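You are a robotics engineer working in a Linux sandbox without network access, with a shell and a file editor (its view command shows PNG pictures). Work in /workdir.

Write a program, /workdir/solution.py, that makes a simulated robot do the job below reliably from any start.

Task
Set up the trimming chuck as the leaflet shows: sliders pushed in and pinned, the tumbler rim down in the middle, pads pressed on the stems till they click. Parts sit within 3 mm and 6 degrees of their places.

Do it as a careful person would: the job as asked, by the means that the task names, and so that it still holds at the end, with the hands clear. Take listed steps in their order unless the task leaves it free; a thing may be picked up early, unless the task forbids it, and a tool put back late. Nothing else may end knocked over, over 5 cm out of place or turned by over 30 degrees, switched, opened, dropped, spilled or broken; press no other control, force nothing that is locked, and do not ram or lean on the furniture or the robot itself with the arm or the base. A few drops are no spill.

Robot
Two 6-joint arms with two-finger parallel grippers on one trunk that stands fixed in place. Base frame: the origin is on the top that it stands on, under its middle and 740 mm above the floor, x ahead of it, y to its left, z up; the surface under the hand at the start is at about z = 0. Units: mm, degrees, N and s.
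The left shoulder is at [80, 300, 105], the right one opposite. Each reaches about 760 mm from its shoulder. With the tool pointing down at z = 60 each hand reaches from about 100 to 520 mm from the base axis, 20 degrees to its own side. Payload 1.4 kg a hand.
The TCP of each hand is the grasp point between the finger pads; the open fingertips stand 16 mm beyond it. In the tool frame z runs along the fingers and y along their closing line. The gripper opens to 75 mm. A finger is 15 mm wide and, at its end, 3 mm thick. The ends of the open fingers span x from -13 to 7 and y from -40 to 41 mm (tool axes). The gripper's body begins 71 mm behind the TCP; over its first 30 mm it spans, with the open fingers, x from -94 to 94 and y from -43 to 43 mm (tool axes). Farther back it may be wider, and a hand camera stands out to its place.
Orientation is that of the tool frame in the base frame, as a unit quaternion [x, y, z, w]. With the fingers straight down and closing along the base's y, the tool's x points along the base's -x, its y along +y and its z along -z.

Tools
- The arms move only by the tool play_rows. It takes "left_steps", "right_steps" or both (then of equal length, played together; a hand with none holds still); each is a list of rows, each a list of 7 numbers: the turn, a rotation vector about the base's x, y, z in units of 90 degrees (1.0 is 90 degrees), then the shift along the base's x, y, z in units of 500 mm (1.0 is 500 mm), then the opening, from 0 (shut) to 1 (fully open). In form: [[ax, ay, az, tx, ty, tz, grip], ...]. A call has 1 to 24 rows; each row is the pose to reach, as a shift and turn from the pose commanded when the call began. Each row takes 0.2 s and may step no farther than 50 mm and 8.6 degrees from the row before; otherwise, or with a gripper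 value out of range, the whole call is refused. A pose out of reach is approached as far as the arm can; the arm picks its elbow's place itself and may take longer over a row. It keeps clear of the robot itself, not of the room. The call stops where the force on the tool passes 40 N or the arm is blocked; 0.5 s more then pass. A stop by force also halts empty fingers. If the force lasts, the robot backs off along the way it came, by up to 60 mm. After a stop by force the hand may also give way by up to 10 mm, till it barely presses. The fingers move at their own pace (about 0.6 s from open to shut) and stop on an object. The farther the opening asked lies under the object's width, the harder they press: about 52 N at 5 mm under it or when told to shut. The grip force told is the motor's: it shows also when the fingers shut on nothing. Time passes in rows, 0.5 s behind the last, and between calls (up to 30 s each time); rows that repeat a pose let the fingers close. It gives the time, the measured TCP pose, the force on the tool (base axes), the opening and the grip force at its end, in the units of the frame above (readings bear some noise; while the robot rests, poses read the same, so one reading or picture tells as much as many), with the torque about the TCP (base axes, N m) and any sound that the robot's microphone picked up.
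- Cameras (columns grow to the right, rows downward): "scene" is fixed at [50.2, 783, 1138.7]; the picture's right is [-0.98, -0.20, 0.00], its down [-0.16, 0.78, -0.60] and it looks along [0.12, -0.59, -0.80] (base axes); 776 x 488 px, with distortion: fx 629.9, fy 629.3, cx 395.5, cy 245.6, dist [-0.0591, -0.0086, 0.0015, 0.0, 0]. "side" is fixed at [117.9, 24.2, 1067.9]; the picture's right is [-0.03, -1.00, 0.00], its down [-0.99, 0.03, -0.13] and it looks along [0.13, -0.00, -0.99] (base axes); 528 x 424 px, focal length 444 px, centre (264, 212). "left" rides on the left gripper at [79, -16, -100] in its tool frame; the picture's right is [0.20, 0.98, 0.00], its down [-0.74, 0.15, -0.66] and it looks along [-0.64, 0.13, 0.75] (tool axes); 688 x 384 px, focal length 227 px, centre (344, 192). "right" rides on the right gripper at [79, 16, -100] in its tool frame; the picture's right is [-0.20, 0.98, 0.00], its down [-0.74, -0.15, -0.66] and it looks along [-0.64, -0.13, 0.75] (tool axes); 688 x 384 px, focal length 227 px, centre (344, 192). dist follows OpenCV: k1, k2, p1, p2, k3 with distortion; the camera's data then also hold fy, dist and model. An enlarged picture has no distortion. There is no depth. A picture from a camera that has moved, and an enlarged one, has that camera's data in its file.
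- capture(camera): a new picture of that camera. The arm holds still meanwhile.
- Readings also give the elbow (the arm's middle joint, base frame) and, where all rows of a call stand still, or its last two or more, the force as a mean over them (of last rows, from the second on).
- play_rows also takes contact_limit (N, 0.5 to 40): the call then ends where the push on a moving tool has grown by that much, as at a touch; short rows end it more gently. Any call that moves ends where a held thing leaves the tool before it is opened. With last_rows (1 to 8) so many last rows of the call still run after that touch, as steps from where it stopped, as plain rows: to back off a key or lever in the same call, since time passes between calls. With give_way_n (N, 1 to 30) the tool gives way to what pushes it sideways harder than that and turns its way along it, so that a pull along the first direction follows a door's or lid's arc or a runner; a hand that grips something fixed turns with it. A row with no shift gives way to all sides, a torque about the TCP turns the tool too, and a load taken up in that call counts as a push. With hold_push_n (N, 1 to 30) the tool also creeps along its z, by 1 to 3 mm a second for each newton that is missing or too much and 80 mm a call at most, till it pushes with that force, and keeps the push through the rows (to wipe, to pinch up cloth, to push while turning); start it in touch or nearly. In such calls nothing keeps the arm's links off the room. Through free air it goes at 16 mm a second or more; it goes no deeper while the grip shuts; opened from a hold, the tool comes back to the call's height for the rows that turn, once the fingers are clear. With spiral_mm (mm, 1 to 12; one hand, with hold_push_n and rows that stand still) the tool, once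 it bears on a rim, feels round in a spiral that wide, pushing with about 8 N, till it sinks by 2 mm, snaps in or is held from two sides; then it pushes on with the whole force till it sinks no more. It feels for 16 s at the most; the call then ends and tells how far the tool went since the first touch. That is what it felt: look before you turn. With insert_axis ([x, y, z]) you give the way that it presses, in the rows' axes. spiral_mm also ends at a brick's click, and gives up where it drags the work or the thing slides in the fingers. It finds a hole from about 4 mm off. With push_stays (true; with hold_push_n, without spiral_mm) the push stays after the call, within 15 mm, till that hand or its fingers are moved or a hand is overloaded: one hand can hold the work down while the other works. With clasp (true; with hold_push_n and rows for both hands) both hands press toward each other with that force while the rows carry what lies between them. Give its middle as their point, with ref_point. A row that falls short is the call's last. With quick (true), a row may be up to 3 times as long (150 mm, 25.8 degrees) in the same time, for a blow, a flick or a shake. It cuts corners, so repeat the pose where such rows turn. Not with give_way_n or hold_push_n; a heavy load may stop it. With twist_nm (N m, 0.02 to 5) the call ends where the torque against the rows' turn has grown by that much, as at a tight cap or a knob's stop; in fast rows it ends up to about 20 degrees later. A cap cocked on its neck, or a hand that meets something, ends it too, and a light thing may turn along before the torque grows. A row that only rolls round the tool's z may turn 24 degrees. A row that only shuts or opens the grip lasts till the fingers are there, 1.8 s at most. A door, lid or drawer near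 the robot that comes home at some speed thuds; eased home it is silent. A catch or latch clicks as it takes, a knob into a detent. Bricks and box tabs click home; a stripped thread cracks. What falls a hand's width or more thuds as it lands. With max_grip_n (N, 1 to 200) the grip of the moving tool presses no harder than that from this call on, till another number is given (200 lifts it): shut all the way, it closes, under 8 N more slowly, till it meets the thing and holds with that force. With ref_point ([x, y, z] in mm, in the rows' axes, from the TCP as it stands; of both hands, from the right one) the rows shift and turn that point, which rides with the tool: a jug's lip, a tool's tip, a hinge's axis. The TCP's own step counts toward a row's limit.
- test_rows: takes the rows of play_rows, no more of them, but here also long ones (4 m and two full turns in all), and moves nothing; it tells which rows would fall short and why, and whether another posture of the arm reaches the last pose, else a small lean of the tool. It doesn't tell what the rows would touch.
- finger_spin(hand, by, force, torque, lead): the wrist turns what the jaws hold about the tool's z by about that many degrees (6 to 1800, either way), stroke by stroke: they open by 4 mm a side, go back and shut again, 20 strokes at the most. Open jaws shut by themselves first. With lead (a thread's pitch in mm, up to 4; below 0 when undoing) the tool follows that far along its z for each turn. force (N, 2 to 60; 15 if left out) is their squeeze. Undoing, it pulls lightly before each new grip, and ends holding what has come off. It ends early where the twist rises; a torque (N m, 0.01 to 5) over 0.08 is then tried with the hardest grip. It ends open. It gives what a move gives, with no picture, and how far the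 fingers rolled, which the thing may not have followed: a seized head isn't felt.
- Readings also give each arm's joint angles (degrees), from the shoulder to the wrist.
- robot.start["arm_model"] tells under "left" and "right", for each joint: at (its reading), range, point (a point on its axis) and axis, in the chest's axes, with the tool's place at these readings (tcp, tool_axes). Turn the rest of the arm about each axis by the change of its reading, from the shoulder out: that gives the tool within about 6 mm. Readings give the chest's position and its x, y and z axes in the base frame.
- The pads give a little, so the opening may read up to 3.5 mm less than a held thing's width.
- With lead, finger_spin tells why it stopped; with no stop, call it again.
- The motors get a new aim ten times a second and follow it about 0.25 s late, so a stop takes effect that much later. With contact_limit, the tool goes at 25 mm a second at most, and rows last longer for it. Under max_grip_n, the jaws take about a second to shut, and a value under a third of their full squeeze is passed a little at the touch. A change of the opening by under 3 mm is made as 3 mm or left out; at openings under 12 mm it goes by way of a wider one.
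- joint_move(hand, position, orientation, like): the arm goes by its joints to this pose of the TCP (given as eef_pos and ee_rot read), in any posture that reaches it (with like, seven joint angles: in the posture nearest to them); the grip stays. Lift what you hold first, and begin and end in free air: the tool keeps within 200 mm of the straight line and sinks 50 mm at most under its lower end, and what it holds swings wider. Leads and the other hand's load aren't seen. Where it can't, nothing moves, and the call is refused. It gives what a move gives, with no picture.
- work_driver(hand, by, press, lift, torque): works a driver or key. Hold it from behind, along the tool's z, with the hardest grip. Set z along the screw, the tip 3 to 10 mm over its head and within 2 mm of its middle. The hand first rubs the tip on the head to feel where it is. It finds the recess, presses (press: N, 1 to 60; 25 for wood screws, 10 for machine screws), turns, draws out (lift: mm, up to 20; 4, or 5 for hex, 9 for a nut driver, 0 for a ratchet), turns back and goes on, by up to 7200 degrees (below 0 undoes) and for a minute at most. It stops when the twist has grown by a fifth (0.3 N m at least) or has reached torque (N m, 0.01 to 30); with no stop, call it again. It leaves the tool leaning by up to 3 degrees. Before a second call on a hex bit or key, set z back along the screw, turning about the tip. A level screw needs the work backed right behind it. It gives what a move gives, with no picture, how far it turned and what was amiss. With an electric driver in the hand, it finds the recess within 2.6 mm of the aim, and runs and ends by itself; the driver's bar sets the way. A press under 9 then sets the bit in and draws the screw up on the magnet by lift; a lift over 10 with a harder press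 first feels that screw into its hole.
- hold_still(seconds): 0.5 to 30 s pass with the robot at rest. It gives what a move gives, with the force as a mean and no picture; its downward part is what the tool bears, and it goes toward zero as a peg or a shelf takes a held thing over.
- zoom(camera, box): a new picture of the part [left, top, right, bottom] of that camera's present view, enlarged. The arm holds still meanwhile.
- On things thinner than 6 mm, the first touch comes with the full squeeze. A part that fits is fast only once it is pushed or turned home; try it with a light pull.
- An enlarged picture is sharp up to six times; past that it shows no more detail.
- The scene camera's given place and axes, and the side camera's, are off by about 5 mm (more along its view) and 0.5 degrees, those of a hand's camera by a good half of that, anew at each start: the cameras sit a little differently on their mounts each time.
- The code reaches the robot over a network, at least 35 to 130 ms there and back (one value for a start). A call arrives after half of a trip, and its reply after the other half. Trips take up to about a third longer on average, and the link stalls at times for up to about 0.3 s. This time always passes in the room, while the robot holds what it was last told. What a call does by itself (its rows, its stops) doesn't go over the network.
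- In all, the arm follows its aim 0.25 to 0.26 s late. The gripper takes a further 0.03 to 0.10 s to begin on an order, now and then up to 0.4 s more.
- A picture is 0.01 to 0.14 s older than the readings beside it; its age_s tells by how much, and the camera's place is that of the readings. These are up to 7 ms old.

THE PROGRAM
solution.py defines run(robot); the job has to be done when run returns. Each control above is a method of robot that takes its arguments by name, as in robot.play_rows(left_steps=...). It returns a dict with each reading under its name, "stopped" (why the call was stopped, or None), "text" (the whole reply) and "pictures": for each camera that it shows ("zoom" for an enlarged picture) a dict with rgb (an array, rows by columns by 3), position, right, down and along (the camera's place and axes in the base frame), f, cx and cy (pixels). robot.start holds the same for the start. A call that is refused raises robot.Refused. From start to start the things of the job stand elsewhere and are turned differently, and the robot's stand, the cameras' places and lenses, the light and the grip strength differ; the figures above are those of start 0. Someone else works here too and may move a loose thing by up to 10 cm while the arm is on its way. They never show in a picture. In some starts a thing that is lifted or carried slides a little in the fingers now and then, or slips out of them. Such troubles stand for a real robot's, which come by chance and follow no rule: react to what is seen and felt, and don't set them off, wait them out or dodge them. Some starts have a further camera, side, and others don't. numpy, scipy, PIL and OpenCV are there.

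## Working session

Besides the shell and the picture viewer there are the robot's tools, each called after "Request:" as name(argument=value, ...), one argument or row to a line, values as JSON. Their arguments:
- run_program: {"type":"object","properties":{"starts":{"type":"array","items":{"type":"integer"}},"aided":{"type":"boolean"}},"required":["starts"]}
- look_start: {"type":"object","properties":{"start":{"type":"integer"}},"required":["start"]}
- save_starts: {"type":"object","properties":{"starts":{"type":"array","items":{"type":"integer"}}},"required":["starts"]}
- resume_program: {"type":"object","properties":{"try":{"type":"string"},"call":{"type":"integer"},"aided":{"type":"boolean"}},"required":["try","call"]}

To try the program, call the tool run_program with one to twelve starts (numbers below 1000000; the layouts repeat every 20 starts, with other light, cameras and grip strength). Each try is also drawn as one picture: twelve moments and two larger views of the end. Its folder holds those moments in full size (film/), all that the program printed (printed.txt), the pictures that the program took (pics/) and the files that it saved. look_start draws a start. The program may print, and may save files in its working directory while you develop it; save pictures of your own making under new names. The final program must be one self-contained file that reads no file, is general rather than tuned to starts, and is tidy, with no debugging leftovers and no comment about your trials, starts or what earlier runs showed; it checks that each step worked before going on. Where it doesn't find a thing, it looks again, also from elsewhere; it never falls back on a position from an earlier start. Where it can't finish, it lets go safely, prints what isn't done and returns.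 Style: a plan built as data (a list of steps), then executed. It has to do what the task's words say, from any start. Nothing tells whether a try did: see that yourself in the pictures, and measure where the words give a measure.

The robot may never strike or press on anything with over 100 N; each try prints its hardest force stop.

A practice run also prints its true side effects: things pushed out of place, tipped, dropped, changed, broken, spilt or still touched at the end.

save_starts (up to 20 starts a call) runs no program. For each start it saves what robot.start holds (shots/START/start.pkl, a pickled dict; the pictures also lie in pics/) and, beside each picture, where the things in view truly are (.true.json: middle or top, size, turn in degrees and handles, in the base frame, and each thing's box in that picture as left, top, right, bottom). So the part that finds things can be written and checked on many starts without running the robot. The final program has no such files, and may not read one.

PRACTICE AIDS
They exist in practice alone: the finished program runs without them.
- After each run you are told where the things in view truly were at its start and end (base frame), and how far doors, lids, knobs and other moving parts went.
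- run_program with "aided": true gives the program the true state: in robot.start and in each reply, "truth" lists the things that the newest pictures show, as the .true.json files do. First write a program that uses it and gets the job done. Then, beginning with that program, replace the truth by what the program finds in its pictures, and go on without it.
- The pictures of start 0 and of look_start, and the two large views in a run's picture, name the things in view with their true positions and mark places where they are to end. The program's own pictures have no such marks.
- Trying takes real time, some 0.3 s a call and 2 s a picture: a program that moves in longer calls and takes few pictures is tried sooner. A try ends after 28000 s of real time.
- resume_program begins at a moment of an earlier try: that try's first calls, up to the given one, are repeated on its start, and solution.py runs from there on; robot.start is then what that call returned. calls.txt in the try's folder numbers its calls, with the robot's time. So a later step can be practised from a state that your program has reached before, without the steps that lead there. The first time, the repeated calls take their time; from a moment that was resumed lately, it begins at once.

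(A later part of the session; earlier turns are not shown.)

```bash
cd /workdir && cat src/c_xparts.py src/e_find.py
```

```text
# ---------------------------------------------------------------- the parts
# Each part's origin is the middle of its foot, with z up as it sits in the chuck.

def slider_shape():
    def flange(z):
        return np.array([(-27, -13, z), (-24, -15, z), (27, -15, z), (27, 15, z), (-24, 15, z), (-27, 13, z)], float)

    deck, tower = box((-3.2, 27), (-11, 11), (3.8, 7.8)), box((-27, -3.2), (-11, 11), (3.8, 28))
    edges = loop(flange(0)) + loop(flange(3.8))[:5] + list(zip(flange(0), flange(3.8))) + box_edges(tower)
    edges += [edge for edge in box_edges(deck) if edge[1][0] > 0]
    edges += loop(circle(3.8, 7.8, 12) + [PIN_HOLE, 0, 0])
    return Shape([np.vstack([flange(0), flange(3.8)]), deck, tower], edges, spacing=0.94)


def leanings(*tilts, spins=(0,)):
    """Rotations that tip a part by each tilt towards all sides."""
    return [about(Z, side) @ about(Y, tilt) @ about(Z, spin - side) for tilt in tilts for spin in spins
            for side in (range(0, 360, 15 if tilt > 60 else 45) if tilt % 180 else (0,))]


class Hold:
    """One way to take a part: the tool's pose in the part's frame, the width there, and how unwelcome it is.

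    In an askew hold the part may turn as the fingers close, so it serves only to put the part down elsewhere."""

    def __init__(self, tool, width, cost, askew=False):
        self.tool, self.width, self.cost, self.askew = tool, width, cost, askew


def holds_at(point, width, spins=(0,), cost=0.0):
    """Holds that pinch a part at a point, leaning by all angles about the closing line, deep or at the fingertips.

    A part so thin that the fingers would meet the ground may be taken by their very ends."""
    contacts = [((-1, 0, 7.5), 0), ((1, 0, 11.5), 1.5)] + [((3, 0, 13.3), 4)] * (width < 20) + [((4, 0, 14.3), 5)] * (width < 15)
    return [Hold(hand_pose(point, spin, lean) @ pose(None, -np.array(contact)), width, cost + extra + (lean / 30) ** 2)
            for spin in spins for lean in (*range(-170, 181, 10), -135, -55, -45, 45, 55, 135)
            for contact, extra in contacts]


def askew_holds(point, width):
    """Holds that pinch a square post over its corners."""
    return [Hold(hand_pose(point, spin, lean) @ pose(None, (-1, 0, -9.5)), width, 4 + (lean / 30) ** 2, askew=True)
            for spin in range(0, 360, 30) if spin % 90 for lean in range(-40, 41, 10)]


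def holds_by_faces(point, width):
    """Holds that pinch a round part along its axis."""
    return [Hold(pose(about(X, side), point) @ pose(TOOL_DOWN, (-1, 0, 4)), width, 3.0) for side in (90, -90)]


class Kind:
    """What all parts of one sort share.

    tint: how surely a pixel has their colour, from the logarithms of red over green and green over blue.
    rests: the ways in which they may lie.  seats: their places in the chuck.  racked: their places in a rack.
    On the way to a seat they come down from rise, are guided over the last depth, and then slide inward.
    pushes: the forces to try till they are home."""

    def __init__(self, name, shape, tint, rests, holds, seats, rise, depth, pushes,
                 slide=0.0, clicks=False, painted=None, racked=(), round=True, squeeze=200):
        self.name, self.shape, self.tint, self.rests, self.seats = name, shape, tint, rests, seats
        self.rise, self.depth, self.slide, self.pushes, self.clicks = rise, depth, slide, pushes, clicks
        self.painted, self.racked, self.round, self.squeeze = painted or shape, racked, round, squeeze
        self.spins = np.array([pose(about(Z, spin)) for spin in (YAWS if round else (0,))])
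        self.skin = np.vstack([skin(block.corners[::1 if len(block.corners) < 20 else 2], 5) for block in shape.blocks])
        self.holds = [hold for hold in holds
                      if shape.gap(carry(hold.tool, np.vstack(on_both_fingers(FINGER_SKIN, hold.width)))).min() > -2.5]

    def way_out(self, seat):
        """The shift that frees a part from a seat."""
        return self.slide * self.seats[seat][:3, 0] if self.slide else self.depth * Z


def in_channels(radius, z):
    return [channel @ pose(None, (radius, 0, z)) for channel in CHANNELS]


STEM_HOLE, PIN_HOLE, SLIDER_HOME = -18.0, 15.0, 59.0
PIN_HEAD = [(9, 15), (9, 31), (7, 33)]
STEM_SHANK, STEM_TIP = [(5, 0), (6, 1), (6, 48)], [(4, 48), (4, 59), (3, 60)]
PAD_PROFILE = [(14.85, 0), (16.85, 2), (16.85, 18), (14.85, 20)]
YAWS = range(0, 360, 15)

SLIDER = Kind("slider", slider_shape(), round=False,
              tint=lambda u, v: -0.4 - u - v,
              rests=leanings(0, 22, spins=YAWS) + [about(Z, yaw) @ about(axis, tilt) for yaw in YAWS for axis, tilt in
                                                   ((X, 99), (X, -99), (Y, -90), (Y, 146))],
              holds=holds_at((-15, 0, 22.5), 22, (0, 180)) + holds_at((-15.1, 0, 22), 23.8, (90, 270), 0.7)
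              + askew_holds((-15, 0, 21), 32),
              seats=in_channels(SLIDER_HOME, CHANNEL_FLOOR), rise=20, depth=4.6, slide=33, pushes=(8, 8, 10, 12))
PIN = Kind("pin", turned_shape([[(2, 0), (3, 1), (3, 15)], PIN_HEAD], [(3, 1)] + PIN_HEAD),
           painted=turned_shape([PIN_HEAD], []),
           tint=lambda u, v: np.minimum(u - 0.33, (0.55 * u - v) * 1.5),
           rests=leanings(0, 25, 70, 90, 180), holds=holds_at((0, 0, 28.5), 18),
           racked=[pose(None, (x, 265, 12.8)) for x in (90, 35, -20)],
           seats=in_channels(SLIDER_HOME + PIN_HOLE, 28.8), rise=30, depth=15, pushes=(8, 13, 18))
STEM = Kind("stem", turned_shape([STEM_SHANK, STEM_TIP], STEM_SHANK[1:] + STEM_TIP),
            tint=None, rests=leanings(0, 90), holds=holds_at((0, 0, 39), 12),
            racked=[pose(None, (x, -175, 11.9)) for x in (90, 40, -10)],
            seats=in_channels(SLIDER_HOME + STEM_HOLE, 43.7), rise=36, depth=20, pushes=(8, 13, 18))
TUMBLER = Kind("tumbler", turned_shape([[(28, 0), (21.2, 83), (19.3, 85)]], [(28, 0), (21.2, 83), (19.3, 85)], 1.5),
               tint=lambda u, v: np.minimum(np.minimum(u - 0.34, v - 0.6 * u), 0.8 - v),
               rests=leanings(0, 16, 95, 180), squeeze=18,
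               holds=holds_at((0, 0, 68), 45.5) + holds_at((0, 0, 54), 47.5, cost=0.5),
               seats=[pose(None, (0, 0, PLATE_TOP))], rise=86, depth=36, pushes=(3, 5))
PAD = Kind("pad", turned_shape([PAD_PROFILE], [(4.5, 0)] + PAD_PROFILE),
           tint=lambda u, v: (v - 1.2 * u - 0.45) / 2,
           rests=leanings(0, 20, 40, 90, 140, 180), holds=holds_at((0, 0, 12.5), 33) + holds_by_faces((0, 0, 10), 20),
           seats=in_channels(SLIDER_HOME + STEM_HOLE, 91.7), rise=30, depth=12, pushes=(14, 20, 26, 32), clicks=True)
KINDS = [SLIDER, PIN, STEM, TUMBLER, PAD]


class Part:
    """One part: where it lies and the views that tell so, or which arm holds it and how."""

    def __init__(self, kind, at, merit, views):
        self.kind, self.at, self.merit, self.views = kind, at, merit, views
        self.holder, self.in_hand, self.width, self.askew = None, None, None, False
        self.seat, self.clicked, self.facing = None, False, 0.0

    def place(self):
        return self.holder.tool() @ self.in_hand if self.holder else self.at

    def middle(self):
        return carry(self.place(), self.kind.shape.middle)

    def corners(self):
        return carry(self.place(), self.kind.shape.corners)

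    def doubt(self):
        return 0.0 if self.seat is not None else 1.5 if self.merit > 0.72 else 5.0

    def skin_in_hand(self):
        return carry(self.in_hand, self.kind.skin)


# ---------------------------------------------------------------- finding the fixture, the leaflet, the fingers

def find_fixture(view):
    """Fits the fixture in a view whose camera is known only roughly, in the robot's frame."""
    poses = flat_poses(np.arange(180, 520, 12), np.arange(-280, 281, 12), np.arange(-60, 60, 12))
    match = functools.partial(shade_match, view, PLATE_SHADES)
    at = poses[match(poses).argmax()]
    at = climb(match, at, at[:3, 3], (3, 3, 5), (8, 8, 12))
    fits = [fit_edges(FIXTURE, at @ channel, [view], belief(3, 8), [8, 6, 4, 3, 2]) for channel in CHANNELS]
    return max(fits, key=lambda fit: fit.count * fit.support)


def find_leaflet(views):
    def match(poses):
        return sum(shade_match(view, LEAFLET_SHADES, poses) for view in views)

    poses = flat_poses(np.arange(145, 290, 8), np.arange(-240, 241, 12), np.arange(-24, 25, 4))
    at = climb(match, poses[match(poses).argmax()], 200 * X, (0.01, 0.01, 3), (6, 8, 0.01))
    return fit_edges(LEAFLET, at, views, belief((0.05, 0.05, 2), (5, 5, 0.1)), [6, 4, 3, 2])


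def find_fingers(views):
    """Fits the open fingers in views whose cameras stand where they are meant to, in the tool frame."""
    camera = views[0].camera
    across = np.arange(-10, 10.1, 0.7)
    poses = [pose(None, camera[:3, :3] @ shift) for shift in itertools.product(across, across, np.arange(-12, 13, 3))]
    at = poses[sum(edge_match(view, OPEN_FINGERS, poses) for view in views).argmax()]
    return fit_edges(OPEN_FINGERS, at, views, belief(0.3, 4), [7, 5, 3, 2], pivot=camera[:3, 3])


# ---------------------------------------------------------------- finding parts

GROUND = Shape([block.corners for block in TABLE.blocks + FIXTURE.blocks + RING.blocks])
BOARD, PLATE, RACKS, LANES = (Shape([block.corners for block in FIXTURE.blocks[some]]) for some in np.s_[:1, 1:2, 2:4, 4:])
WORK_AREA = np.array([[-300, -470], [230, 440]])


def colour_ratios(rgb):
    light = np.log(rgb + 4)
    return light[..., :2] - light[..., 1:]


def plate_colour(views):
    """The colour cast of a camera, from the grey plate."""
    points = PLATE_SHADES[0][PLATE_SHADES[1] == 1]
    seen = [sample(view.smooth(), view.project(points))[view.shows(points)] for view in views]
    return np.median(colour_ratios(np.vstack(seen)), 0)


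def steel(view):
    """For each pixel, up to 1 where it stands out as bare steel does: darker than the plate, else lighter and bluer."""
    def disc(mm):
        return cv2.getStructuringElement(cv2.MORPH_ELLIPSE, (2 * round(mm * view.f / 200) + 1,) * 2)

    def local_mean(image):
        return cv2.blur(cv2.blur(image.astype(np.float32), disc(25).shape), disc(25).shape)

    board, plate, racks, lanes = (view.silhouette(shape, HERE) > 0 for shape in (BOARD, PLATE, RACKS, LANES))
    free = np.all([view.silhouette(shape, at) == 0 for shape, at, _ in [(RING, HERE, 0), *view.screens]], 0) & view.valid
    on_board, on_plate = (~lanes & (ground_under(view.at_height(view.pixels(), z)) == z) for z in (BOARD_TOP, PLATE_TOP))
    light, signal = np.log(view.smooth() + 10), np.zeros(free.shape)
    for ground in (~board & ~plate & ~lanes, on_board & ~plate & ~racks, racks & ~plate, on_plate, lanes):
        bare = cv2.erode((ground & free).astype(np.uint8), disc(1.8)) > 0
        if bare.any():
            change = light - np.median(light[bare], 0)
            for _ in range(2):
                weight = np.dstack([bare / (1 + (change ** 2).sum(2) / 0.05) ** 2] * 3)
                change = light - local_mean(light * weight) / (local_mean(weight) + 1e-6)
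            lighter, bluer = change[bare].mean(1), change[bare] @ (-1, 0, 1)
            signal[bare] = (-lighter if ground is on_plate else lighter / 3 if ground is lanes
                            else np.maximum(lighter, 0) / 2 + np.maximum(bluer, 0) * 1.5)
    return cv2.morphologyEx(np.clip((signal - 0.18) / 0.08, -1, 1).astype(np.float32), cv2.MORPH_CLOSE, disc(2.5))


def paint(kind, view):
    """For each pixel, from -1 where it hasn't a kind's colour to 1 where it has."""
    if kind.tint is None:
        return steel(view)
    if kind.name not in view.layers:
        u, v = np.moveaxis(colour_ratios(view.smooth()) - view.cast, -1, 0)
        view.layers[kind.name] = np.clip(kind.tint(u, v) / 0.04, -1, 1) * (view.smooth().max(2) > 22)
    return view.layers[kind.name].astype(np.float32)


def open_pixels(view, distance):
    """Pixels where nothing known stands in front of something this far from the camera."""
    points = view.camera[:3, 3] + distance * view.rays(view.pixels()).reshape(-1, 3)
    return cv2.erode(view.shows(points, -1).reshape(view.height, view.width).astype(np.uint8), np.ones((3, 3)))


def colour_agreement(kind, at, view):
    """The share of a part's picture that has its colour, less the share of a band round it; and how much is in view."""
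    small = view.around(carry(at, kind.painted.middle), kind.painted.radius * 1.5, 64)
    free = open_pixels(small, distance_to(view, carry(at, kind.painted.middle)) - kind.painted.radius / 2) * small.valid
    whole = small.silhouette(kind.painted, at)
    others = [small.silhouette(shape, place) for shape, place, _ in view.screens if shape is kind.shape]
    inside, band = whole * free, (cv2.dilate(whole, np.ones((7, 7))) - whole) * free * (1 - np.max(others + [0 * whole], 0))
    colour = (paint(kind, small) + 1) / 2
    return ((colour * inside).sum() / (inside.sum() + 1) - (colour * band).sum() / (band.sum() + 20),
            inside.sum() / (whole.sum() + 1))


def height_over_ground(kind, at):
    return GROUND.gap(carry(at, kind.skin)).min()


def is_upright(at):
    return at[2, 2] > 0.9995


def distance_to(view, point):
    return np.linalg.norm(point - view.camera[:3, 3])


def refit(kind, at, views, prior=None, mm=3.0, pivot=None, expected=None):
    """Fits a part that lies within some mm of a guess. Without a prior, one that stands upright stays so, at its height."""
    if prior is None:
        prior = belief((0.2, 0.2, 8), (3, 3, 0.7)) if is_upright(at) else belief(8, 3)
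    middle, radius = carry(at, kind.shape.middle), kind.shape.radius + 12
    views = [view.behind(*view.screens, (FIXTURE, HERE, -1.0)) for view in views]
    scales = [view.f / distance_to(view, middle) for view in views]
    coarse = [view.around(middle, radius, int(4 * radius)) if scale > 2.5 else view for view, scale in zip(views, scales)]
    expected = at if expected is None else expected
    fit = fit_edges(kind.shape, at, coarse, prior, [max(3, mm * min(max(scales), 2)), 3, 2], pivot, expected)
    if max(scales) > 2.5:
        fit = fit_edges(kind.shape, fit.at, views, prior, [max(scales) * 0.7 + 2, 4, 3], pivot, expected)
    return fit


def merit(kind, fit, views):
    """How well some views bear out a fitted part: near 1 for a true one."""
    socketed = seat_entered(kind, fit.at) is not None or any(not differ(kind, fit.at, hole, 4, 8) for hole in kind.racked)
    afloat = 0 if socketed else max(0, abs(height_over_ground(kind, fit.at)) - 2) / 15
    if socketed and kind.tint is None:
        return fit.support * min(1, fit.count / 40)
    agreements, shares = np.array([colour_agreement(kind, fit.at, view) for view in views]).T
    agreement = agreements @ shares / (shares.sum() + 1e-3)
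    if kind.tint is None:
        agreement = 0.35 + 0.6 * agreement
    return (fit.support + agreement) / 2 * min(1, 0.4 + shares.max()) - afloat - 0.04 * (not is_upright(fit.at))


def hole_side(at, view):
    """How surely an enlarged view shows that a pad's hole is in its foot (up to 1), or in its top (down to -1)."""
    sight = unit(view.camera[:3, 3] - carry(at, PAD.shape.middle)) @ at[:3, 2]
    rings = carry(at, [circle(radius, 20 * (sight > 0)) for radius in (3.2, 7, 10.8)])
    seen = view.shows(rings.reshape(-1, 3)).reshape(3, -1).all(0)
    if not seen.any() or view.f < 2 * distance_to(view, at[:3, 3]):
        return 0.0
    shades = np.log(sample(view.smooth(), view.project(rings[:, seen])).sum(-1) + 12)
    at_rim, on_face = abs(np.diff(shades, axis=0)).mean(1)
    holed = np.clip((at_rim - on_face - 0.09) / 0.06, -1, 1)
    return -np.sign(sight) * holed * seen.mean() * np.clip((abs(sight) - 0.15) / 0.25, 0, 1)


def guesses_for(kind, view, pixel, tries):
    """Some poses, all different, in which a part would cover a patch of its colour."""
    if kind is STEM:
        return stem_guesses(view, pixel, tries)
    middle = kind.painted.middle
    rough = view.at_height(pixel, BOARD_TOP + middle[2])
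    small = view.around(rough, kind.painted.radius * 2.4, 84)
    signal = paint(kind, small) * open_pixels(small, distance_to(view, rough) - kind.painted.radius) * small.valid
    floors = [0.0, BOARD_TOP] + [PLATE_TOP, CHANNEL_FLOOR] * bool(np.hypot(rough[0], rough[1]) < 150)
    guesses = []
    for rest, floor in itertools.product(kind.rests, floors):
        height = floor - ((kind.shape.corners - middle) @ rest[2]).min()
        at = pose(rest, small.at_height(np.array([small.cx, small.cy]), height) - rest @ middle)
        stamp = small.silhouette(kind.painted, at)[18:-18, 18:-18].astype(np.float32)
        _, score, _, corner = cv2.minMaxLoc(cv2.matchTemplate(signal, stamp, cv2.TM_CCORR))
        place = small.at_height(np.array([small.cx, small.cy]) + corner - 18, height)
        guesses.append((score, pose(rest, place - rest @ middle)))
    guesses = [at for _, at in sorted(guesses, key=lambda guess: -guess[0])]
    guesses = [at for at in guesses[:40 * tries] if abs(height_over_ground(kind, at)) < (3 if is_upright(at) else 6)]
    chosen = [at for at in (*kind.racked, *kind.seats) if covers(kind, at, view, pixel)]
    chosen += [at for at in guesses if is_upright(at)][:1]
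    for at in guesses:
        if len(chosen) <= tries and all(differ(kind, at, other, 5, 25) for other in chosen):
            chosen.append(at)
    return chosen


def stem_guesses(view, pixel, tries):
    """Some poses, all different, in which a stem near a pixel would have its outline on the picture's edges."""
    middle = view.at_height(pixel, 28)
    small = view.around(middle, 68, 408)
    places = np.array([shifted(at, middle) for at in flat_poses(*[np.arange(-30, 31, 1.5)] * 2, [0])])
    places[:, 2, 3] = np.interp(ground_under(places[:, :3, 3]), (0, BOARD_TOP, PLATE_TOP), (6, BOARD_TOP + 6, PLATE_TOP + 11))
    found = []
    for rest in (about(Z, yaw) @ about(Y, 90) for yaw in range(0, 360, 5)):
        poses = places @ pose(rest, -rest @ STEM.shape.middle)
        scores = edge_match(small, STEM.shape, poses)
        found.append((scores.max(), poses[scores.argmax()]))
    chosen = [at for at in (*STEM.racked, *STEM.seats) if covers(STEM, at, view, pixel)]
    for _, at in sorted(found, key=lambda guess: -guess[0]):
        if len(chosen) <= tries and all(differ(STEM, at, other, 6, 12) for other in chosen):
            chosen.append(at)
    return chosen


def levelled(kind, at):
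    """The same pose; a round part that lies is turned about its axis till its y, along which the fingers close, is level."""
    if not kind.round or at[2, 2] > 0.9:
        return at
    return pose(about(Z, math.degrees(math.atan2(at[1, 2], at[0, 2]))) @ about(Y, angle(at[:3, 2], Z)), at[:3, 3])


def best_fit(kind, guesses, views):
    """The pose, fitted from one of the guesses, that the views bear out best, and its merit."""
    fits = [refit(kind, at, views) for at in guesses]
    return max([(levelled(kind, fit.at), merit(kind, fit, views)) for fit in fits] + [(HERE, -1)], key=lambda found: found[1])


def offset(kind, a, b):
    """How far two poses of a part lie apart (mm, degrees); a round part's turn about its axis doesn't count."""
    distance = np.linalg.norm(carry(a, kind.shape.middle) - carry(b, kind.shape.middle))
    return distance, angle(a[:3, 2], b[:3, 2]) if kind.round else apart(a, b)[1]


def differ(kind, a, b, mm, degrees):
    distance, turned = offset(kind, a, b)
    return distance > mm or turned > degrees


def seat_entered(kind, at):
    """The seat that a part is in, wholly or in part, or None."""
    for seat, home in enumerate(kind.seats):
        way = kind.way_out(seat)
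        share = np.clip((at - home)[:3, 3] @ way / (way @ way), 0, 0.8)
        if not differ(kind, at, shifted(home, share * way), 3, 8):
            return seat
    return None


def covers(kind, at, view, pixel):
    """Whether a pixel lies on or next to a part."""
    sight = carry(at, kind.painted.middle) - view.camera[:3, 3]
    return np.linalg.norm(np.cross(sight, unit(view.rays(pixel)))) < kind.painted.radius + 4


def patches(kind, view):
    """The middles of patches of a kind's colour that nothing known explains and that may be such a part."""
    coloured = (paint(kind, view) > 0).astype(np.uint8)
    for shape, at, _ in view.screens:
        if shape is kind.shape or shape.radius > 100:
            coloured &= 1 - cv2.dilate(view.silhouette(shape, at), np.ones((5, 5)))
    count, labels, stats, middles = cv2.connectedComponentsWithStats(cv2.morphologyEx(coloured, cv2.MORPH_OPEN, np.ones((3, 3))))
    found = []
    for k in np.argsort(-stats[1:, 4]) + 1:
        place = view.at_height(middles[k], BOARD_TOP + kind.painted.middle[2])
        depth = carry(inverse(view.camera), place)[2]
        size = stats[k, 4] / (view.f * kind.painted.radius / depth) ** 2
        within = (place[:2] > WORK_AREA[0]).all() and (place[:2] < WORK_AREA[1]).all()
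        if within and (0.35 < size < 12 if kind.tint else 0.12 < size < 3) and np.linalg.norm(place - view.camera[:3, 3]) < 400:
            found.append(middles[k])
    return found
```

```bash
cd /workdir && cat src/i_plan.py src/g_room.py; cat exp/drop.py; cat exp/wrap.py
```

```text
# ---------------------------------------------------------------- choosing a grasp

STANDOFF, LIFT, APPROACH_GAP, RELEASE_GAP = 48.0, 30.0, 15.0, 9.0
PLATE_SPOTS = [[(-76, 0)]]
BOARD_SPOTS = [[(-95, 150), (-95, 215), (-25, 185), (45, 185), (-95, 275)],
               [(-95, -150), (-95, -215), (-25, -250), (45, -250), (-95, -275)]]


def drawn_back(tool, mm):
    return shifted(tool, -mm * tool[:3, 2])


def motion(kind, at, goal):
    """The motion that takes a part from one pose to another, with no needless turn of a round part about its axis."""
    if not kind.round:
        return goal @ inverse(at)
    rotation = onto(at[:3, 2], goal[:3, 2])
    return pose(rotation, goal[:3, 3] - rotation @ at[:3, 3])


def strain(arm, tools, opening):
    """How awkward each of these poses is for an arm; endless where it can't take it or the hand would meet the ground."""
    q = arm.calibration.joints(tools)
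    spare = slack(arm.side, q)
    able = (spare > 3) & (tools[:, 2, 2] < -0.3)
    corners = hand_shape(round(opening)).corners @ tools[able, :3, :3].transpose(0, 2, 1) + tools[able, None, :3, 3]
    able[able] = (corners[..., 2] > ground_under(corners) + 1).all(1)
    cost = 5 / np.maximum(spare, 1) + 3 * (1 + tools[:, 2, 2]) + abs(q[:, 4:]) @ (1 / 2, 1 / 3) + 4 * np.maximum(0, -q[:, 2] - 0.6)
    for mishap in arm.mishaps:
        alike = (tools[:, :3, :3] * mishap[:3, :3]).sum((1, 2)) > 2.8
        cost += np.exp(-np.linalg.norm(tools[:, :3, 3] - mishap[:3, 3], axis=1) / 40) * (1.5 + 2.5 * alike)
    return np.where(able, cost, math.inf)


def tightness(arm, tools, width, gap, obstacles, leeway=0.0):
    """How cramped the hand is at worst: open by a gap in each pose, and shut in the first; endless where it doesn't fit."""
    room = 6.0
    for tool, opening in [(tool, width + gap) for tool in tools] + [(tools[0], width)]:
        q = arm.calibration.joints(tool)
        room = obstacles.hand_room(arm, q, opening, enough=room) if slack(arm.side, q) > 2 - leeway else -math.inf
        if room < -leeway:
            return math.inf
    return 5 / (max(room, 0) + 1)


class Choice:
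    """Tool poses to choose from, each with what it costs; their room is checked only when it matters."""

    def __init__(self, costs, check):
        self.costs, self.check = costs, check
        self.bound = costs.min(initial=math.inf)

    def best(self):
        """The least cost, and the number of the pose that has it."""
        best = (math.inf, -1)
        for k in np.argsort(self.costs)[:60]:
            if self.costs[k] + 1 < best[0]:
                best = min(best, (self.costs[k] + self.check(k), k))
        return best


class Goal:
    """Where a part is to be put: it comes down on the landing, is then moved to at, and rests as settled once let go."""

    def __init__(self, at, rise, depth=0.0, seat=None, landing=None, settled=None, cost=0.0):
        self.at, self.rise, self.depth, self.seat, self.cost = at, rise, depth, seat, cost
        self.landing = at if landing is None else landing
        self.settled = at if settled is None else settled

    def way(self):
        """Some shifts from the goal that lie on the way to it."""
        slide = (self.landing - self.at)[:3, 3]
        return [0 * Z, slide + self.rise * Z, slide + self.rise / 2 * Z] + [slide, slide / 2] * bool(slide.any())


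def seat_goal(kind, seat):
    at = kind.seats[seat]
    return Goal(at, kind.rise, kind.depth, seat, shifted(at, kind.slide * at[:3, 0]))


def resting(kind, rotation, spot):
    """The pose in which a part, turned so, touches the ground with its middle over a spot."""
    place = np.r_[spot, 0] - rotation @ kind.shape.middle
    place[2] = ground_under(np.array(spot)) - (kind.shape.corners @ rotation[2]).min()
    return pose(rotation, place)


def rough_holds(part):
    """Holds from all sides that fit a part as it lies, whether or not it is any use so."""
    kind, holds = part.kind, []
    points = carry(part.at, kind.skin)
    reach = (kind.shape.corners - kind.shape.middle).max(0) * (Z if kind.round else X)
    for share, heading, lean, across in itertools.product((0, -0.5, 0.5), range(0, 360, 15), (0, 20, -20, 35), (2, -2, 5.5)):
        tool = hand_pose(carry(part.at, kind.shape.middle + share * reach), heading, lean) @ pose(None, (-across, 0, -12.5))
        local = carry(inverse(tool), points)
        held = local[(local[:, 2] < FINGERTIP) & (local[:, 0] < 7) & (local[:, 0] > local[:, 2] - 20)]
        if len(held) and local[:, 2].min() > -55:
            left, right = (held[held[:, 1] * s > (held[:, 1] * s).max() - 0.7].mean(0) for s in (1, -1))
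            width, skew = left[1] - right[1], angle(left - right, Y)
            if 4 < width < FULL_OPENING - 12 and skew < 40:
                tool = inverse(part.at) @ shifted(tool, tool[:3, 1] * (left + right)[1] / 2)
                holds.append(Hold(tool, width, skew / 6 + abs(across - 2) / 2 + 2 * abs(share) + abs(lean) / 20, askew=True))
    return holds


class Grasp:
    def __init__(self, cost, arm, part, hold, tool, goal):
        self.cost, self.arm, self.part, self.hold, self.tool, self.goal = cost, arm, part, hold, tool, goal


class Planner:
    """Finds ways to move one part among the others, by the holds of its kind or else roughly."""

    def __init__(self, cell, part, roughly=False):
        self.arms, self.part, self.kind = cell.arms, part, part.kind
        self.holds, self.spins = (rough_holds(part), HERE[None]) if roughly else (part.kind.holds, part.kind.spins)
        self.obstacles = cell.obstacles(part)
        self.others = [other for other in cell.parts if other is not part]

    def free(self, goals):
        """The goals that no loose part blocks."""
        def blocks(other, goal):
            if other.seat is not None or np.linalg.norm(other.middle() - goal.at[:3, 3]) > 160:
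                return False
            points = np.vstack([carry(goal.at, self.kind.skin) + shift for shift in goal.way()])
            return other.kind.shape.gap(carry(inverse(other.at), points)).min() < 1.5

        return [goal for goal in goals if not any(blocks(other, goal) for other in self.others)]

    def ways_to_take(self, arm, hold, at):
        tools = at @ self.spins @ hold.tool

        def check(k):
            way = [drawn_back(tools[k], mm) for mm in (0, 12, 28, STANDOFF)] + [shifted(tools[k], LIFT * Z)]
            return tightness(arm, way, hold.width, APPROACH_GAP, self.obstacles)

        return tools, Choice(strain(arm, tools, hold.width + APPROACH_GAP), check)

    def ways_to_put(self, arm, hold, goals):
        tools = (np.reshape([goal.at for goal in goals], (-1, 1, 4, 4)) @ (self.spins @ hold.tool)).reshape(-1, 4, 4)
        goals = np.repeat(goals, len(self.spins))
        lowest = tools.copy()
        lowest[:, 2, 3] += [2.5 * bool(self.part.holder and not goal.depth) for goal in goals]

        def check(k):
            way = [shifted(lowest[k], shift) for shift in goals[k].way()] + [drawn_back(lowest[k], mm) for mm in (15, 35)]
            return tightness(arm, way, hold.width, RELEASE_GAP, self.obstacles, 1.2 * bool(self.part.holder))

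        costs = [math.inf if hold.askew and goal.depth else goal.cost for goal in goals]
        return tools, goals, Choice(costs + strain(arm, lowest, hold.width + RELEASE_GAP), check)

    def puts(self, goals):
        """For each arm and hold that may serve, the ways to put the part at one of these goals."""
        goals = self.free(goals)
        puts = [(arm, hold, *self.ways_to_put(arm, hold, goals)[1:]) for arm in self.arms for hold in self.holds]
        return [put for put in puts if put[-1].bound < math.inf]

    def grasp(self, at, puts):
        """The handiest way to take the part from a pose so that the same hold serves to put it down, or None."""
        options = [(arm, hold, goals, put, *self.ways_to_take(arm, hold, at)) for arm, hold, goals, put in puts]
        bounds = [hold.cost + put.bound + take.bound for _, hold, _, put, _, take in options]
        least, best = math.inf, None
        for k in np.argsort(bounds):
            arm, hold, goals, put, tools, take = options[k]
            if bounds[k] + 2 < least and take.best[0] < math.inf and hold.cost + take.best[0] + put.best[0] < least:
                least = hold.cost + take.best[0] + put.best[0]
                best = Grasp(least, arm, self.part, hold, tools[take.best[1]], goals[put.best[1]])
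        return best

    def straight_to(self, goals):
        return self.grasp(self.part.at, self.puts(goals))

    def is_cornered(self):
        return self.straight_to(self.stopovers(PLATE_SPOTS + BOARD_SPOTS)) is None

    def by_stopovers(self, goals):
        """A grasp that takes the part to a place from which it gets to one of the goals in one move, or in two; or None."""
        puts = self.puts(goals)
        for _ in range(2):
            stopovers, onward = self.stopovers(PLATE_SPOTS + BOARD_SPOTS), {}
            for goal in stopovers:
                key = (goal.settled[:3, 2 * self.kind.round:].round(2) + 0).tobytes()
                if key not in onward:
                    onward[key] = self.grasp(goal.settled, puts)
                goal.cost += onward[key].cost / 2 if onward[key] else math.inf
            puts = self.puts([goal for goal in stopovers if goal.cost < math.inf])
            grasp = self.grasp(self.part.at, puts)
            if grasp:
                return grasp
        return None

    def stopovers(self, areas, rests=None):
        """Places to put the part for a while: its rack, and the freest spot of each area, the nearer to upright the better."""
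        kind = self.kind
        middles = np.array([other.middle()[:2] for other in self.others] + [(1000, 0)])
        goals = [Goal(at, LIFT, 14.0) for at in kind.racked]
        for spots in areas:
            spot = max(spots, key=lambda spot: min(np.linalg.norm(middles - spot, axis=1).min(), 110))
            for rest in rests or [rest for rest in kind.rests[::1 if kind.round else 2] if rest[2, 2] > -0.3]:
                rights_itself = rest[2, 2] > 0.7 and not kind.racked
                settled = resting(kind, onto(rest[:, 2], Z) @ rest if rights_itself else rest, spot)
                if rests or rights_itself or abs(rest[2, 2]) < 0.2:
                    goals.append(Goal(resting(kind, rest, spot), LIFT, settled=settled, cost=angle(rest[:, 2], Z) / 20))
        return goals

    def level_places(self):
        """Free places for the part, tipped just as it is now."""
        return self.stopovers(BOARD_SPOTS + PLATE_SPOTS, [about(Z, yaw) @ self.part.place()[:3, :3] for yaw in range(0, 360, 30)])


def assign(planners, goals):
    """The handiest grasp out of the best way to share some parts out among these goals, or None."""
    grasps = {(planner, goal): planner.straight_to([goal]) for planner in planners for goal in goals}
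    count = min(len(planners), len(goals))
    sharings = [[grasps[pair] for pair in zip(some, order)] for some in itertools.combinations(planners, count)
                for order in itertools.permutations(goals, count)]
    best = min(sharings, key=lambda sharing: sum(grasp.cost if grasp else 25 for grasp in sharing))
    return min(filter(None, best), key=lambda grasp: grasp.cost, default=None)


# ---------------------------------------------------------------- keeping clear

def body_rods(side):
    """The robot's pole, feet and other arm as rods, each with the distance that its controls keep a hand away."""
    rods = [((3, 0, 0), (3, 0, 60), 48), ((-9, 0, 110), (-120, 0, 500), 26), ((-50, 0, 280), (-120, 0, 500), 50)]
    for name, foot in ARM_FOOT.items():
        shoulder, elbow, knuckle = links(name, PARKED[name])[0][1:4]
        rods += [(foot * [1, 1, 0], foot, 53), (foot - (0, 72, 110), foot - (0, -72, 110), 67)]
        rods += [(shoulder, elbow, 70), (elbow, knuckle, 85)] * (name != side)
    return rods


BODY_RODS = {side: body_rods(side) for side in ARM_FOOT}
FINGER_BALLS = np.array([(-6, 13, 13, 3), (1, 4, -18, 17), (-42, 6, -47, 25)])
PALM_BALLS = np.array([(-65, 24, -63, 39), (-15, 29, -57, 35), (-44, 0, -130, 31), (80, 8, -111, 14), (-38, 0, -166, 31)])


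def body_room(side, q, opening):
    """How much nearer to the robot itself its controls let an arm at these readings come."""
    (_, shoulder, elbow, knuckle, *_), _, tool = links(side, q)
    balls = np.vstack([FINGER_BALLS + [0, opening / 2, 0, 0], PALM_BALLS])
    balls = np.vstack([balls, balls * [1, -1, 1, 1]])
    starts, ends, radii = map(np.array, zip((shoulder, elbow, 51), *BODY_RODS[side]))
    spans, offsets = ends - starts, np.vstack([carry(tool, balls[:, :3]), knuckle, (elbow + knuckle) / 2])[:, None] - starts
    along = np.clip((offsets * spans).sum(2) / (spans ** 2).sum(1), 0, 1)
    return (np.linalg.norm(offsets - along[..., None] * spans, axis=2) - radii - np.r_[balls[:, 3], 58, 25][:, None]).min()


class Obstacles:
    """Placed shapes that an arm has to keep clear of."""

    def __init__(self, placed):
        self.planes, middles, halves = [], [], []
        for shape, at, grown in placed:
            for block in shape.blocks:
                normals = block.planes[:, :3] @ at[:3, :3].T
                self.planes.append((normals, block.planes[:, 3] - normals @ at[:3, 3] - grown))
                corners = carry(at, block.corners)
                middles.append((corners.max(0) + corners.min(0)) / 2)
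                halves.append((corners.max(0) - corners.min(0)) / 2 + grown)
        self.middles, self.halves = np.array(middles), np.array(halves)

    def room(self, points, needs, enough=12.0):
        """The least room that any point has beyond what it needs, counted up to enough."""
        reach = needs.max() + enough
        low, high = points.min(0), points.max(0)
        near = (abs(self.middles - (low + high) / 2) < self.halves + (high - low) / 2 + reach).all(1)
        for k in np.flatnonzero(near):
            normals, offsets = self.planes[k]
            gaps = np.maximum((abs(points - self.middles[k]) - self.halves[k]).max(1), -50) - needs
            close = gaps < enough
            if close.any():
                enough = min(enough, np.maximum((points[close] @ normals.T + offsets).max(1) - needs[close], gaps[close]).min())
        return enough

    def hand_room(self, arm, q, opening, load=None, enough=12.0):
        """The room round an arm at these readings, and round what it carries (points in the tool frame)."""
        (_, _, elbow, knuckle, wrist, _), axes, tool = arm.calibration.links(q)
        points, needs = hand_skin(arm.side, round(opening))
        points = carry(tool, points)
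        for group in (points[:, 2] < 60, points[:, 2] >= 60):
            if group.any():
                enough = self.room(points[group], needs[group], enough)
        if carry(inverse(arm.calibration.base), tool[:3, 3])[0] < 320:
            enough = min(enough, body_room(arm.side, q, opening) - arm.caution)
        limbs = np.vstack([np.linspace(elbow, knuckle, 7), wrist, wrist + 45 * axes[4]])
        enough = self.room(limbs, np.full(len(limbs), 48.0), enough)
        if load is not None:
            enough = self.room(carry(tool, load), np.ones(len(load)), enough)
        return enough


LIFTS = np.radians([(0, *lift, 0, 0) for lift in ((-7, 0, 3), (-14, 0, 6), (0, -12, 8), (-18, 12, 4), (-24, 0, 8),
                                                  (0, -25, 16), (-30, 18, 4), (-38, 8, 8))])
DODGES = np.random.default_rng(0).normal((0, -0.1, -0.25, 0, 0, 0), (0.15, 0.25, 0.25, 0.3, 0.3, 0.4), (200, 6))
SWEEP = np.array([450, 450, 350, 250, 200, 130])


def route(arm, goal, obstacles, overhead):
    """Joint angles that lead an arm, with what it holds, to the goal through free air; None where none are found.

    It rises, crosses and comes down. A long crossing clears the overhead obstacles as well if it can.
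    Where no plain lift serves, it tries ways out in all directions."""
    opening, load = max(arm.grip, arm.width()), arm.load and arm.load.skin_in_hand()
    low, high = (JOINT_RANGE[arm.side] + [0.05, -0.05]).T
    low[1] = math.radians(-45)
    start, end = tuple(arm.q), tuple(goal)
    tight = {q: min(obstacles.hand_room(arm, np.array(q), opening, load) - 1, 10) for q in (start, end)}

    @functools.lru_cache(None)
    def clear(first, last, things):
        a, b = np.array(first), np.array(last)
        count = int(abs(b - a) @ SWEEP / 18) + 1
        coarse_first = sorted(range(1, count + 1), key=lambda k: -(k & -k))
        return all(things.hand_room(arm, a + k / count * (b - a), opening, load)
                   >= min(10, tight.get(first, 10) + k, tight.get(last, 10) + count - k) for k in coarse_first)

    def ways_out(q, lifts):
        vias = [tuple(np.clip(q + lift, low, high)) for lift in lifts] + [(q[0], *PARKED[arm.side][1:])]
        return [q] + [via for via in vias if clear(q, via, obstacles)][:25]

    far = apart(arm.tool(), arm.tool(goal))[0] > 90
    for lifts, crossing in [(LIFTS, overhead)] * bool(far) + [(LIFTS, obstacles), (DODGES, obstacles)]:
        ups, downs = ways_out(start, lifts), ways_out(end, lifts)
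        for i, k in sorted(itertools.product(range(len(ups)), range(len(downs))), key=lambda pair: max(pair) + sum(pair)):
            if clear(ups[i], downs[k], crossing):
                return [np.array(q) for q in [ups[i]] * bool(i) + [downs[k]] * bool(k)] + [goal]
    return None
import json
_cfg=json.load(open('/workdir/drop.json'))
_st=dict(rng=None,part=None,left=None,count=0)
_swing=Cell.swing
def swing(self,arm,goal,rest):
    if _st['rng'] is None: _st['rng']=np.random.default_rng(int(abs(self.robot.start['left_eef_pos'][0]*1000+self.robot.start['right_eef_pos'][2]*77777+self.robot.start['left_ft_force'][2]*1313))+_cfg['seed'])
    rng=_st['rng']
    if arm.load and _st['count']<_cfg['most'] and rng.random()<_cfg['p'].get(arm.load.kind.name,0):
        _st['left']=rng.random()
    try: _swing(self,arm,goal,rest)
    finally: _st['left']=None
Cell.swing=swing
_approach=Arm.approach
def approach(self,*a):
    rng=_st['rng']
    if self.load and _st['count']<_cfg['most'] and rng.random()<_cfg.get('near',0)*_cfg['p'].get(self.load.kind.name,0): _st['left']=rng.random()*.3
    try: return _approach(self,*a)
    finally: _st['left']=None
Arm.approach=approach
_send=Arm.send
def send(self,rows,options):
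    if self.load and _st['left'] is not None:
        k=int(_st['left']*len(rows))+1; _st['left']=None; _st['count']+=1
        _send(self,rows[:k],options)
        print('DROP',self.load.kind.name,self.load.middle())
        g=self.grip; self.grip=min(75,self.opening+8); _send(self,[self.aim]*3,{}); self.grip=g; _send(self,[self.aim]*2,{})
        return 'the thing left the tool'
    return _send(self,rows,options)
Arm.send=send
_run=run
def run(robot):
    try: _run(Spy(robot))
    finally: dump_log(); print('  cpu',time.process_time())
_run=run
def run(robot):
    try: _run(Spy(robot))
    finally: dump_log(); print('  cpu',time.process_time())
```

```bash
cd /workdir && sed -n 148,178p runs/037_start19/out.txt | cut -c1-220; echo ------; grep -l "left the tool" runs/0[23]*/out.txt | while read f; do n=$(grep -c DROP $f); m=$(grep -c "left the tool" $f); echo $f $n $m; done
```

```text
   study stem [  90.33 -175.01   41.34] tilt 0 merit 0.86 first 0.86 
     approach [-0.3   0.31  0.28] [ 0.41 -0.92  2.96 -3.29 -1.17 -1.62]
   closed 10.7 59.2 [-0.21  0.    0.28]
   regard 0.93 231 [-0.28 -0.16 -0.65] [ 0.18  0.04 -0.  ] trim [ 0.56 -0.81  0.48]
 put stem 2 [-20.5  -35.51  43.7 ] tilt 0
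     approach [ 0.02 -0.   -1.85] [ 0.58 -1.41  3.44 -3.29 -1.18 -1.8 ]
   regard 0.92 230 [ 0.14  0.04 -0.19] [-0.07 -0.07 -0.  ] trim [-0.4   0.27 -0.27]
     approach [-0.77 -1.3  -0.22] [ 0.58 -1.38  3.4  -3.28 -1.17 -1.79]
     approach [-0.1   0.88  1.47] [ 0.58 -1.38  3.4  -3.28 -1.17 -1.79]
DROP stem [-19.33 -34.67 102.81]
Trouble with 'set stem 1 in its slider': the right arm was stopped: the thing left the tool
   regard 0.30 75 [ 0.5   0.06 -0.16] [-0.14 -0.22 -0.  ] trim [  2.62 -12.88   3.35]
   id pin new [-41. -58.  52.] tilt 0 merit 0.92 views 1
 put stem 1 [-20.5   35.51  43.7 ] tilt 0
     approach [ -3.15 -41.04   3.77] [ 0.5  -1.74  4.4  -3.89 -1.14 -1.79]
   regard 0.41 103 [ 1.78 -0.13  0.1 ] [0.05 2.25 0.  ] trim [0. 0. 0.]
   id slider new [-37. -29.  44.] tilt 98 merit 0.34 views 1
   id pin new [-45. -38.  52.] tilt 0 merit 0.90 views 1
   id pin new [-27.  85.  44.] tilt 0 merit 0.49 views 1
   id pin new [67.  6. 52.] tilt 0 merit 0.81 views 1
     approach [ -3.77 -40.31   8.14] [ 0.5  -1.68  4.3  -3.85 -1.14 -1.79]
     approach [ -4.14 -40.24   8.45] [ 0.5  -1.68  4.3  -3.85 -1.14 -1.79]
     approach [ -4.06 -39.61   8.32] [ 0.5  -1.68  4.3  -3.85 -1.14 -1.79]
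     approach [ -4.39 -39.18   8.4 ] [ 0.5  -1.68  4.3  -3.85 -1.14 -1.79]
     approach [ -5.14 -38.99   8.67] [ 0.5  -1.68  4.3  -3.85 -1.14 -1.79]
Trouble with 'set stem 1 in its slider': the right arm doesn't get where it should
DROP stem [-19.07  14.77 105.32]
Trouble with 'set stem 1 in its slider': the right arm was stopped: the thing left the tool
The stem has slipped out of the right hand.
   id slider new [-35.  -2.  66.] tilt 86 merit 0.50 views 1
   id slider new [-23.  79.  47.] tilt 147 merit 0.43 views 1
------
runs/022_start36/out.txt 0 1
runs/022_start47/out.txt 0 1
runs/032_start1/out.txt 2 2
runs/032_start13/out.txt 2 2
runs/032_start15/out.txt 2 3
runs/032_start2/out.txt 2 2
runs/032_start4/out.txt 2 2
runs/034_start1/out.txt 2 2
runs/034_start13/out.txt 2 2
runs/034_start15/out.txt 2 2
runs/034_start2/out.txt 2 2
runs/034_start4/out.txt 2 2
runs/035_start13/out.txt 1 1
runs/035_start2/out.txt 1 1
runs/035_start4/out.txt 1 1
runs/035_start9/out.txt 1 1
runs/036_start12/out.txt 1 1
runs/036_start13/out.txt 1 1
runs/036_start7/out.txt 1 1
runs/036_start9/out.txt 1 1
runs/037_start11/out.txt 2 2
runs/037_start13/out.txt 1 1
runs/037_start19/out.txt 2 2
runs/037_start2/out.txt 1 2
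runs/037_start7/out.txt 2 2
```

```bash
cd /workdir && for f in 022_start36 022_start47 032_start15; do echo == $f; grep -n -B7 -A6 "left the tool" runs/$f/out.txt | cut -c1-200 | head -60; done; grep -l "slipped" runs/0[23]*/out.txt
```

```text
== 022_start36
259-     approach [-1.94  2.14 13.04] [ 0.7   1.77  1.05 -2.57 -0.88 -1.9 ]
260-     approach [-1.15  2.34 14.21] [ 0.7   1.77  1.05 -2.57 -0.88 -1.9 ]
261-   closed 43.7 15.8 [-7.76  0.   12.18]
262-   regard 0.92 217 [-1.73  0.01 -1.46] [ 0.25  0.51 -0.36] trim [-1.64 -0.85 -3.33]
263- put tumbler 0 [ 0.  0. 28.] tilt 0
264-     approach [-4.1   3.35 17.59] [ 0.51 -0.63  3.4  -4.   -1.61 -1.51]
265-   regard 0.83 186 [-1.21  0.07  0.12] [ 0.1   9.11 -0.02] trim [ 0.69 -0.8   0.36]
266:Trouble with 'set the tumbler rim down in the middle': the right arm was stopped: stopped in row 7 (right hand): the held thing left the tool; the commanded pose is now the measured one
267-The tumbler has slipped out of the right hand.
268-   id pin new [ 90. 216.  21.] tilt 71 merit 0.03 views 1
269-  search [ 5.  0. 24.] right 337 ['tumbler']
270-   id tumbler new [16. 28. 58.] tilt 93 merit 0.66 views 1
271-   id tumbler known [13. 22. 59.] tilt 93 merit 0.72 views 2
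272-   study tumbler [12.96 22.02 59.23] tilt 93 merit 0.72 first 0.63 
== 022_start47
184-   id tumbler known [-223. -189.   23.] tilt 94 merit 0.62 views 3
185-   study tumbler [-223.45 -189.06   22.68] tilt 94 merit 0.62 first 0.74 
186-     approach [-13.15   0.19  18.08] [ 0.77  1.84  1.24 -2.71 -0.99 -2.03]
187-     approach [-10.7  -0.7  19.5] [ 0.77  1.84  1.24 -2.71 -0.99 -2.03]
188-     approach [-9.11 -0.99 21.69] [ 0.77  1.84  1.24 -2.71 -0.99 -2.03]
189-     approach [-6.78 -1.64 23.02] [ 0.77  1.84  1.24 -2.71 -0.99 -2.03]
190-     approach [-5.97 -1.43 23.08] [ 0.77  1.84  1.24 -2.71 -0.99 -2.03]
191:Trouble with 'set the tumbler rim down in the middle': the right arm was stopped: stopped in row 1 (right hand): the held thing left the tool; the commanded pose is now the measured one
192-   id tumbler known [-223. -189.   23.] tilt 94 merit 0.51 views 3
193-   id tumbler known [-223. -189.   23.] tilt 94 merit 0.54 views 3
194-   study tumbler [-223.35 -189.24   22.55] tilt 94 merit 0.54 first 0.35 
195- take tumbler [-223.35 -189.24   22.55] right to 0 cost 10.3 lean 60
196-   id tumbler known [-223. -189.   23.] tilt 94 merit 0.47 views 3
197-   id tumbler known [-232. -198.   48.] tilt 15 merit 0.44 views 3
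== 032_start15
70- take slider [134.95 204.49  25.91] left to 0 cost 2.7 lean 10
71-   study slider [135.62 204.45  25.21] tilt 0 merit 0.86 first 0.86 
72-   study slider [136.12 204.44  25.04] tilt 0 merit 0.85 first 0.85 
73-     approach [-0.11 -0.23 -0.38] [ 0.37 -0.94  3.32 -3.61 -1.24 -1.57]
74-   closed 21.5 50.7 [-0.13  0.   -0.36]
75-   regard 0.70 139 [-2.52  0.04 -1.56] [ 0.07 11.66  0.13] trim [-1.39  1.4  -0.14]
76-DROP slider [ 82.88   8.11 120.12]
77:Trouble with 'push slider 3 in': the left arm was stopped: the thing left the tool
78-The slider has slipped out of the left hand.
79-   id slider new [88.  1. 47.] tilt 19 merit 0.51 views 1
80-   id slider known [82.  4. 57.] tilt 105 merit 0.54 views 2
81-   id slider known [72.  2. 63.] tilt 15 merit 0.52 views 3
82-   study slider [72.04  1.99 63.41] tilt 15 merit 0.52 first 0.50 
83- take slider [72.04  1.99 63.41] left to 0 cost 5.9 lean 20
--
156-CK 265 look 61 t=404 cpu=60 MB 220
157- take stem [ -10.  -175.    41.9] right to 2 cost 2.1 lean 10
158-   study stem [  -9.83 -174.93   41.77] tilt 0 merit 0.78 first 0.93 
159-   study stem [  -9.87 -174.85   41.74] tilt 0 merit 0.79 first 0.94 
160-     approach [-0.29 -0.51 -0.36] [ 0.47 -0.73  2.76 -3.28 -1.26 -1.67]
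161-   closed 10.7 50.9 [-0.58  0.   -0.27]
162-DROP stem [-20.65 -35.56 109.81]
163:Trouble with 'set stem 1 in its slider': the right arm was stopped: the thing left the tool
164-The stem has slipped out of the right hand.
165-  search [-30. -35.  24.] right 337 ['stem']
166-   stem? [ -6. -11.  36.] tilt 88 merit 0.96
167- take stem [  90.  -175.    41.9] right to 1 cost 2.9 lean 10
168-   study stem [  90.22 -174.95   41.73] tilt 0 merit 0.81 first 0.96 
169-   study stem [  90.38 -174.92   41.66] tilt 0 merit 0.78 first 0.93 
170-     approach [-0.54  0.55  1.16] [ 0.37 -1.22  3.74 -3.75 -1.25 -1.57]
171-   closed 10.7 50.7 [-0.16  0.    1.21]
172:Trouble with 'set stem 1 in its slider': the right arm was stopped: stopped in row 5 (right hand): the held thing left the tool; the commanded pose is now the measured one
173-The stem has slipped out of the right hand.
174-  search [  40. -175.   24.] right 337 ['stem']
175-   stem? [ -15. -175.   56.] tilt 0 merit 0.16
176-   stem? [-25. -74.  72.] tilt 0 merit 0.22
177-   stem? [-19. -55.  35.] tilt 87 merit 0.36
178-   stem? [-14. -25.  36.] tilt 88 merit 0.28
runs/022_start36/out.txt
runs/032_start1/out.txt
runs/032_start13/out.txt
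runs/032_start15/out.txt
runs/032_start2/out.txt
runs/032_start4/out.txt
runs/034_start1/out.txt
runs/034_start13/out.txt
runs/034_start15/out.txt
runs/034_start2/out.txt
runs/034_start4/out.txt
runs/035_start13/out.txt
runs/035_start2/out.txt
runs/035_start9/out.txt
runs/036_start12/out.txt
runs/036_start13/out.txt
runs/036_start7/out.txt
runs/036_start9/out.txt
runs/037_start11/out.txt
runs/037_start13/out.txt
runs/037_start19/out.txt
runs/037_start2/out.txt
runs/037_start7/out.txt
```

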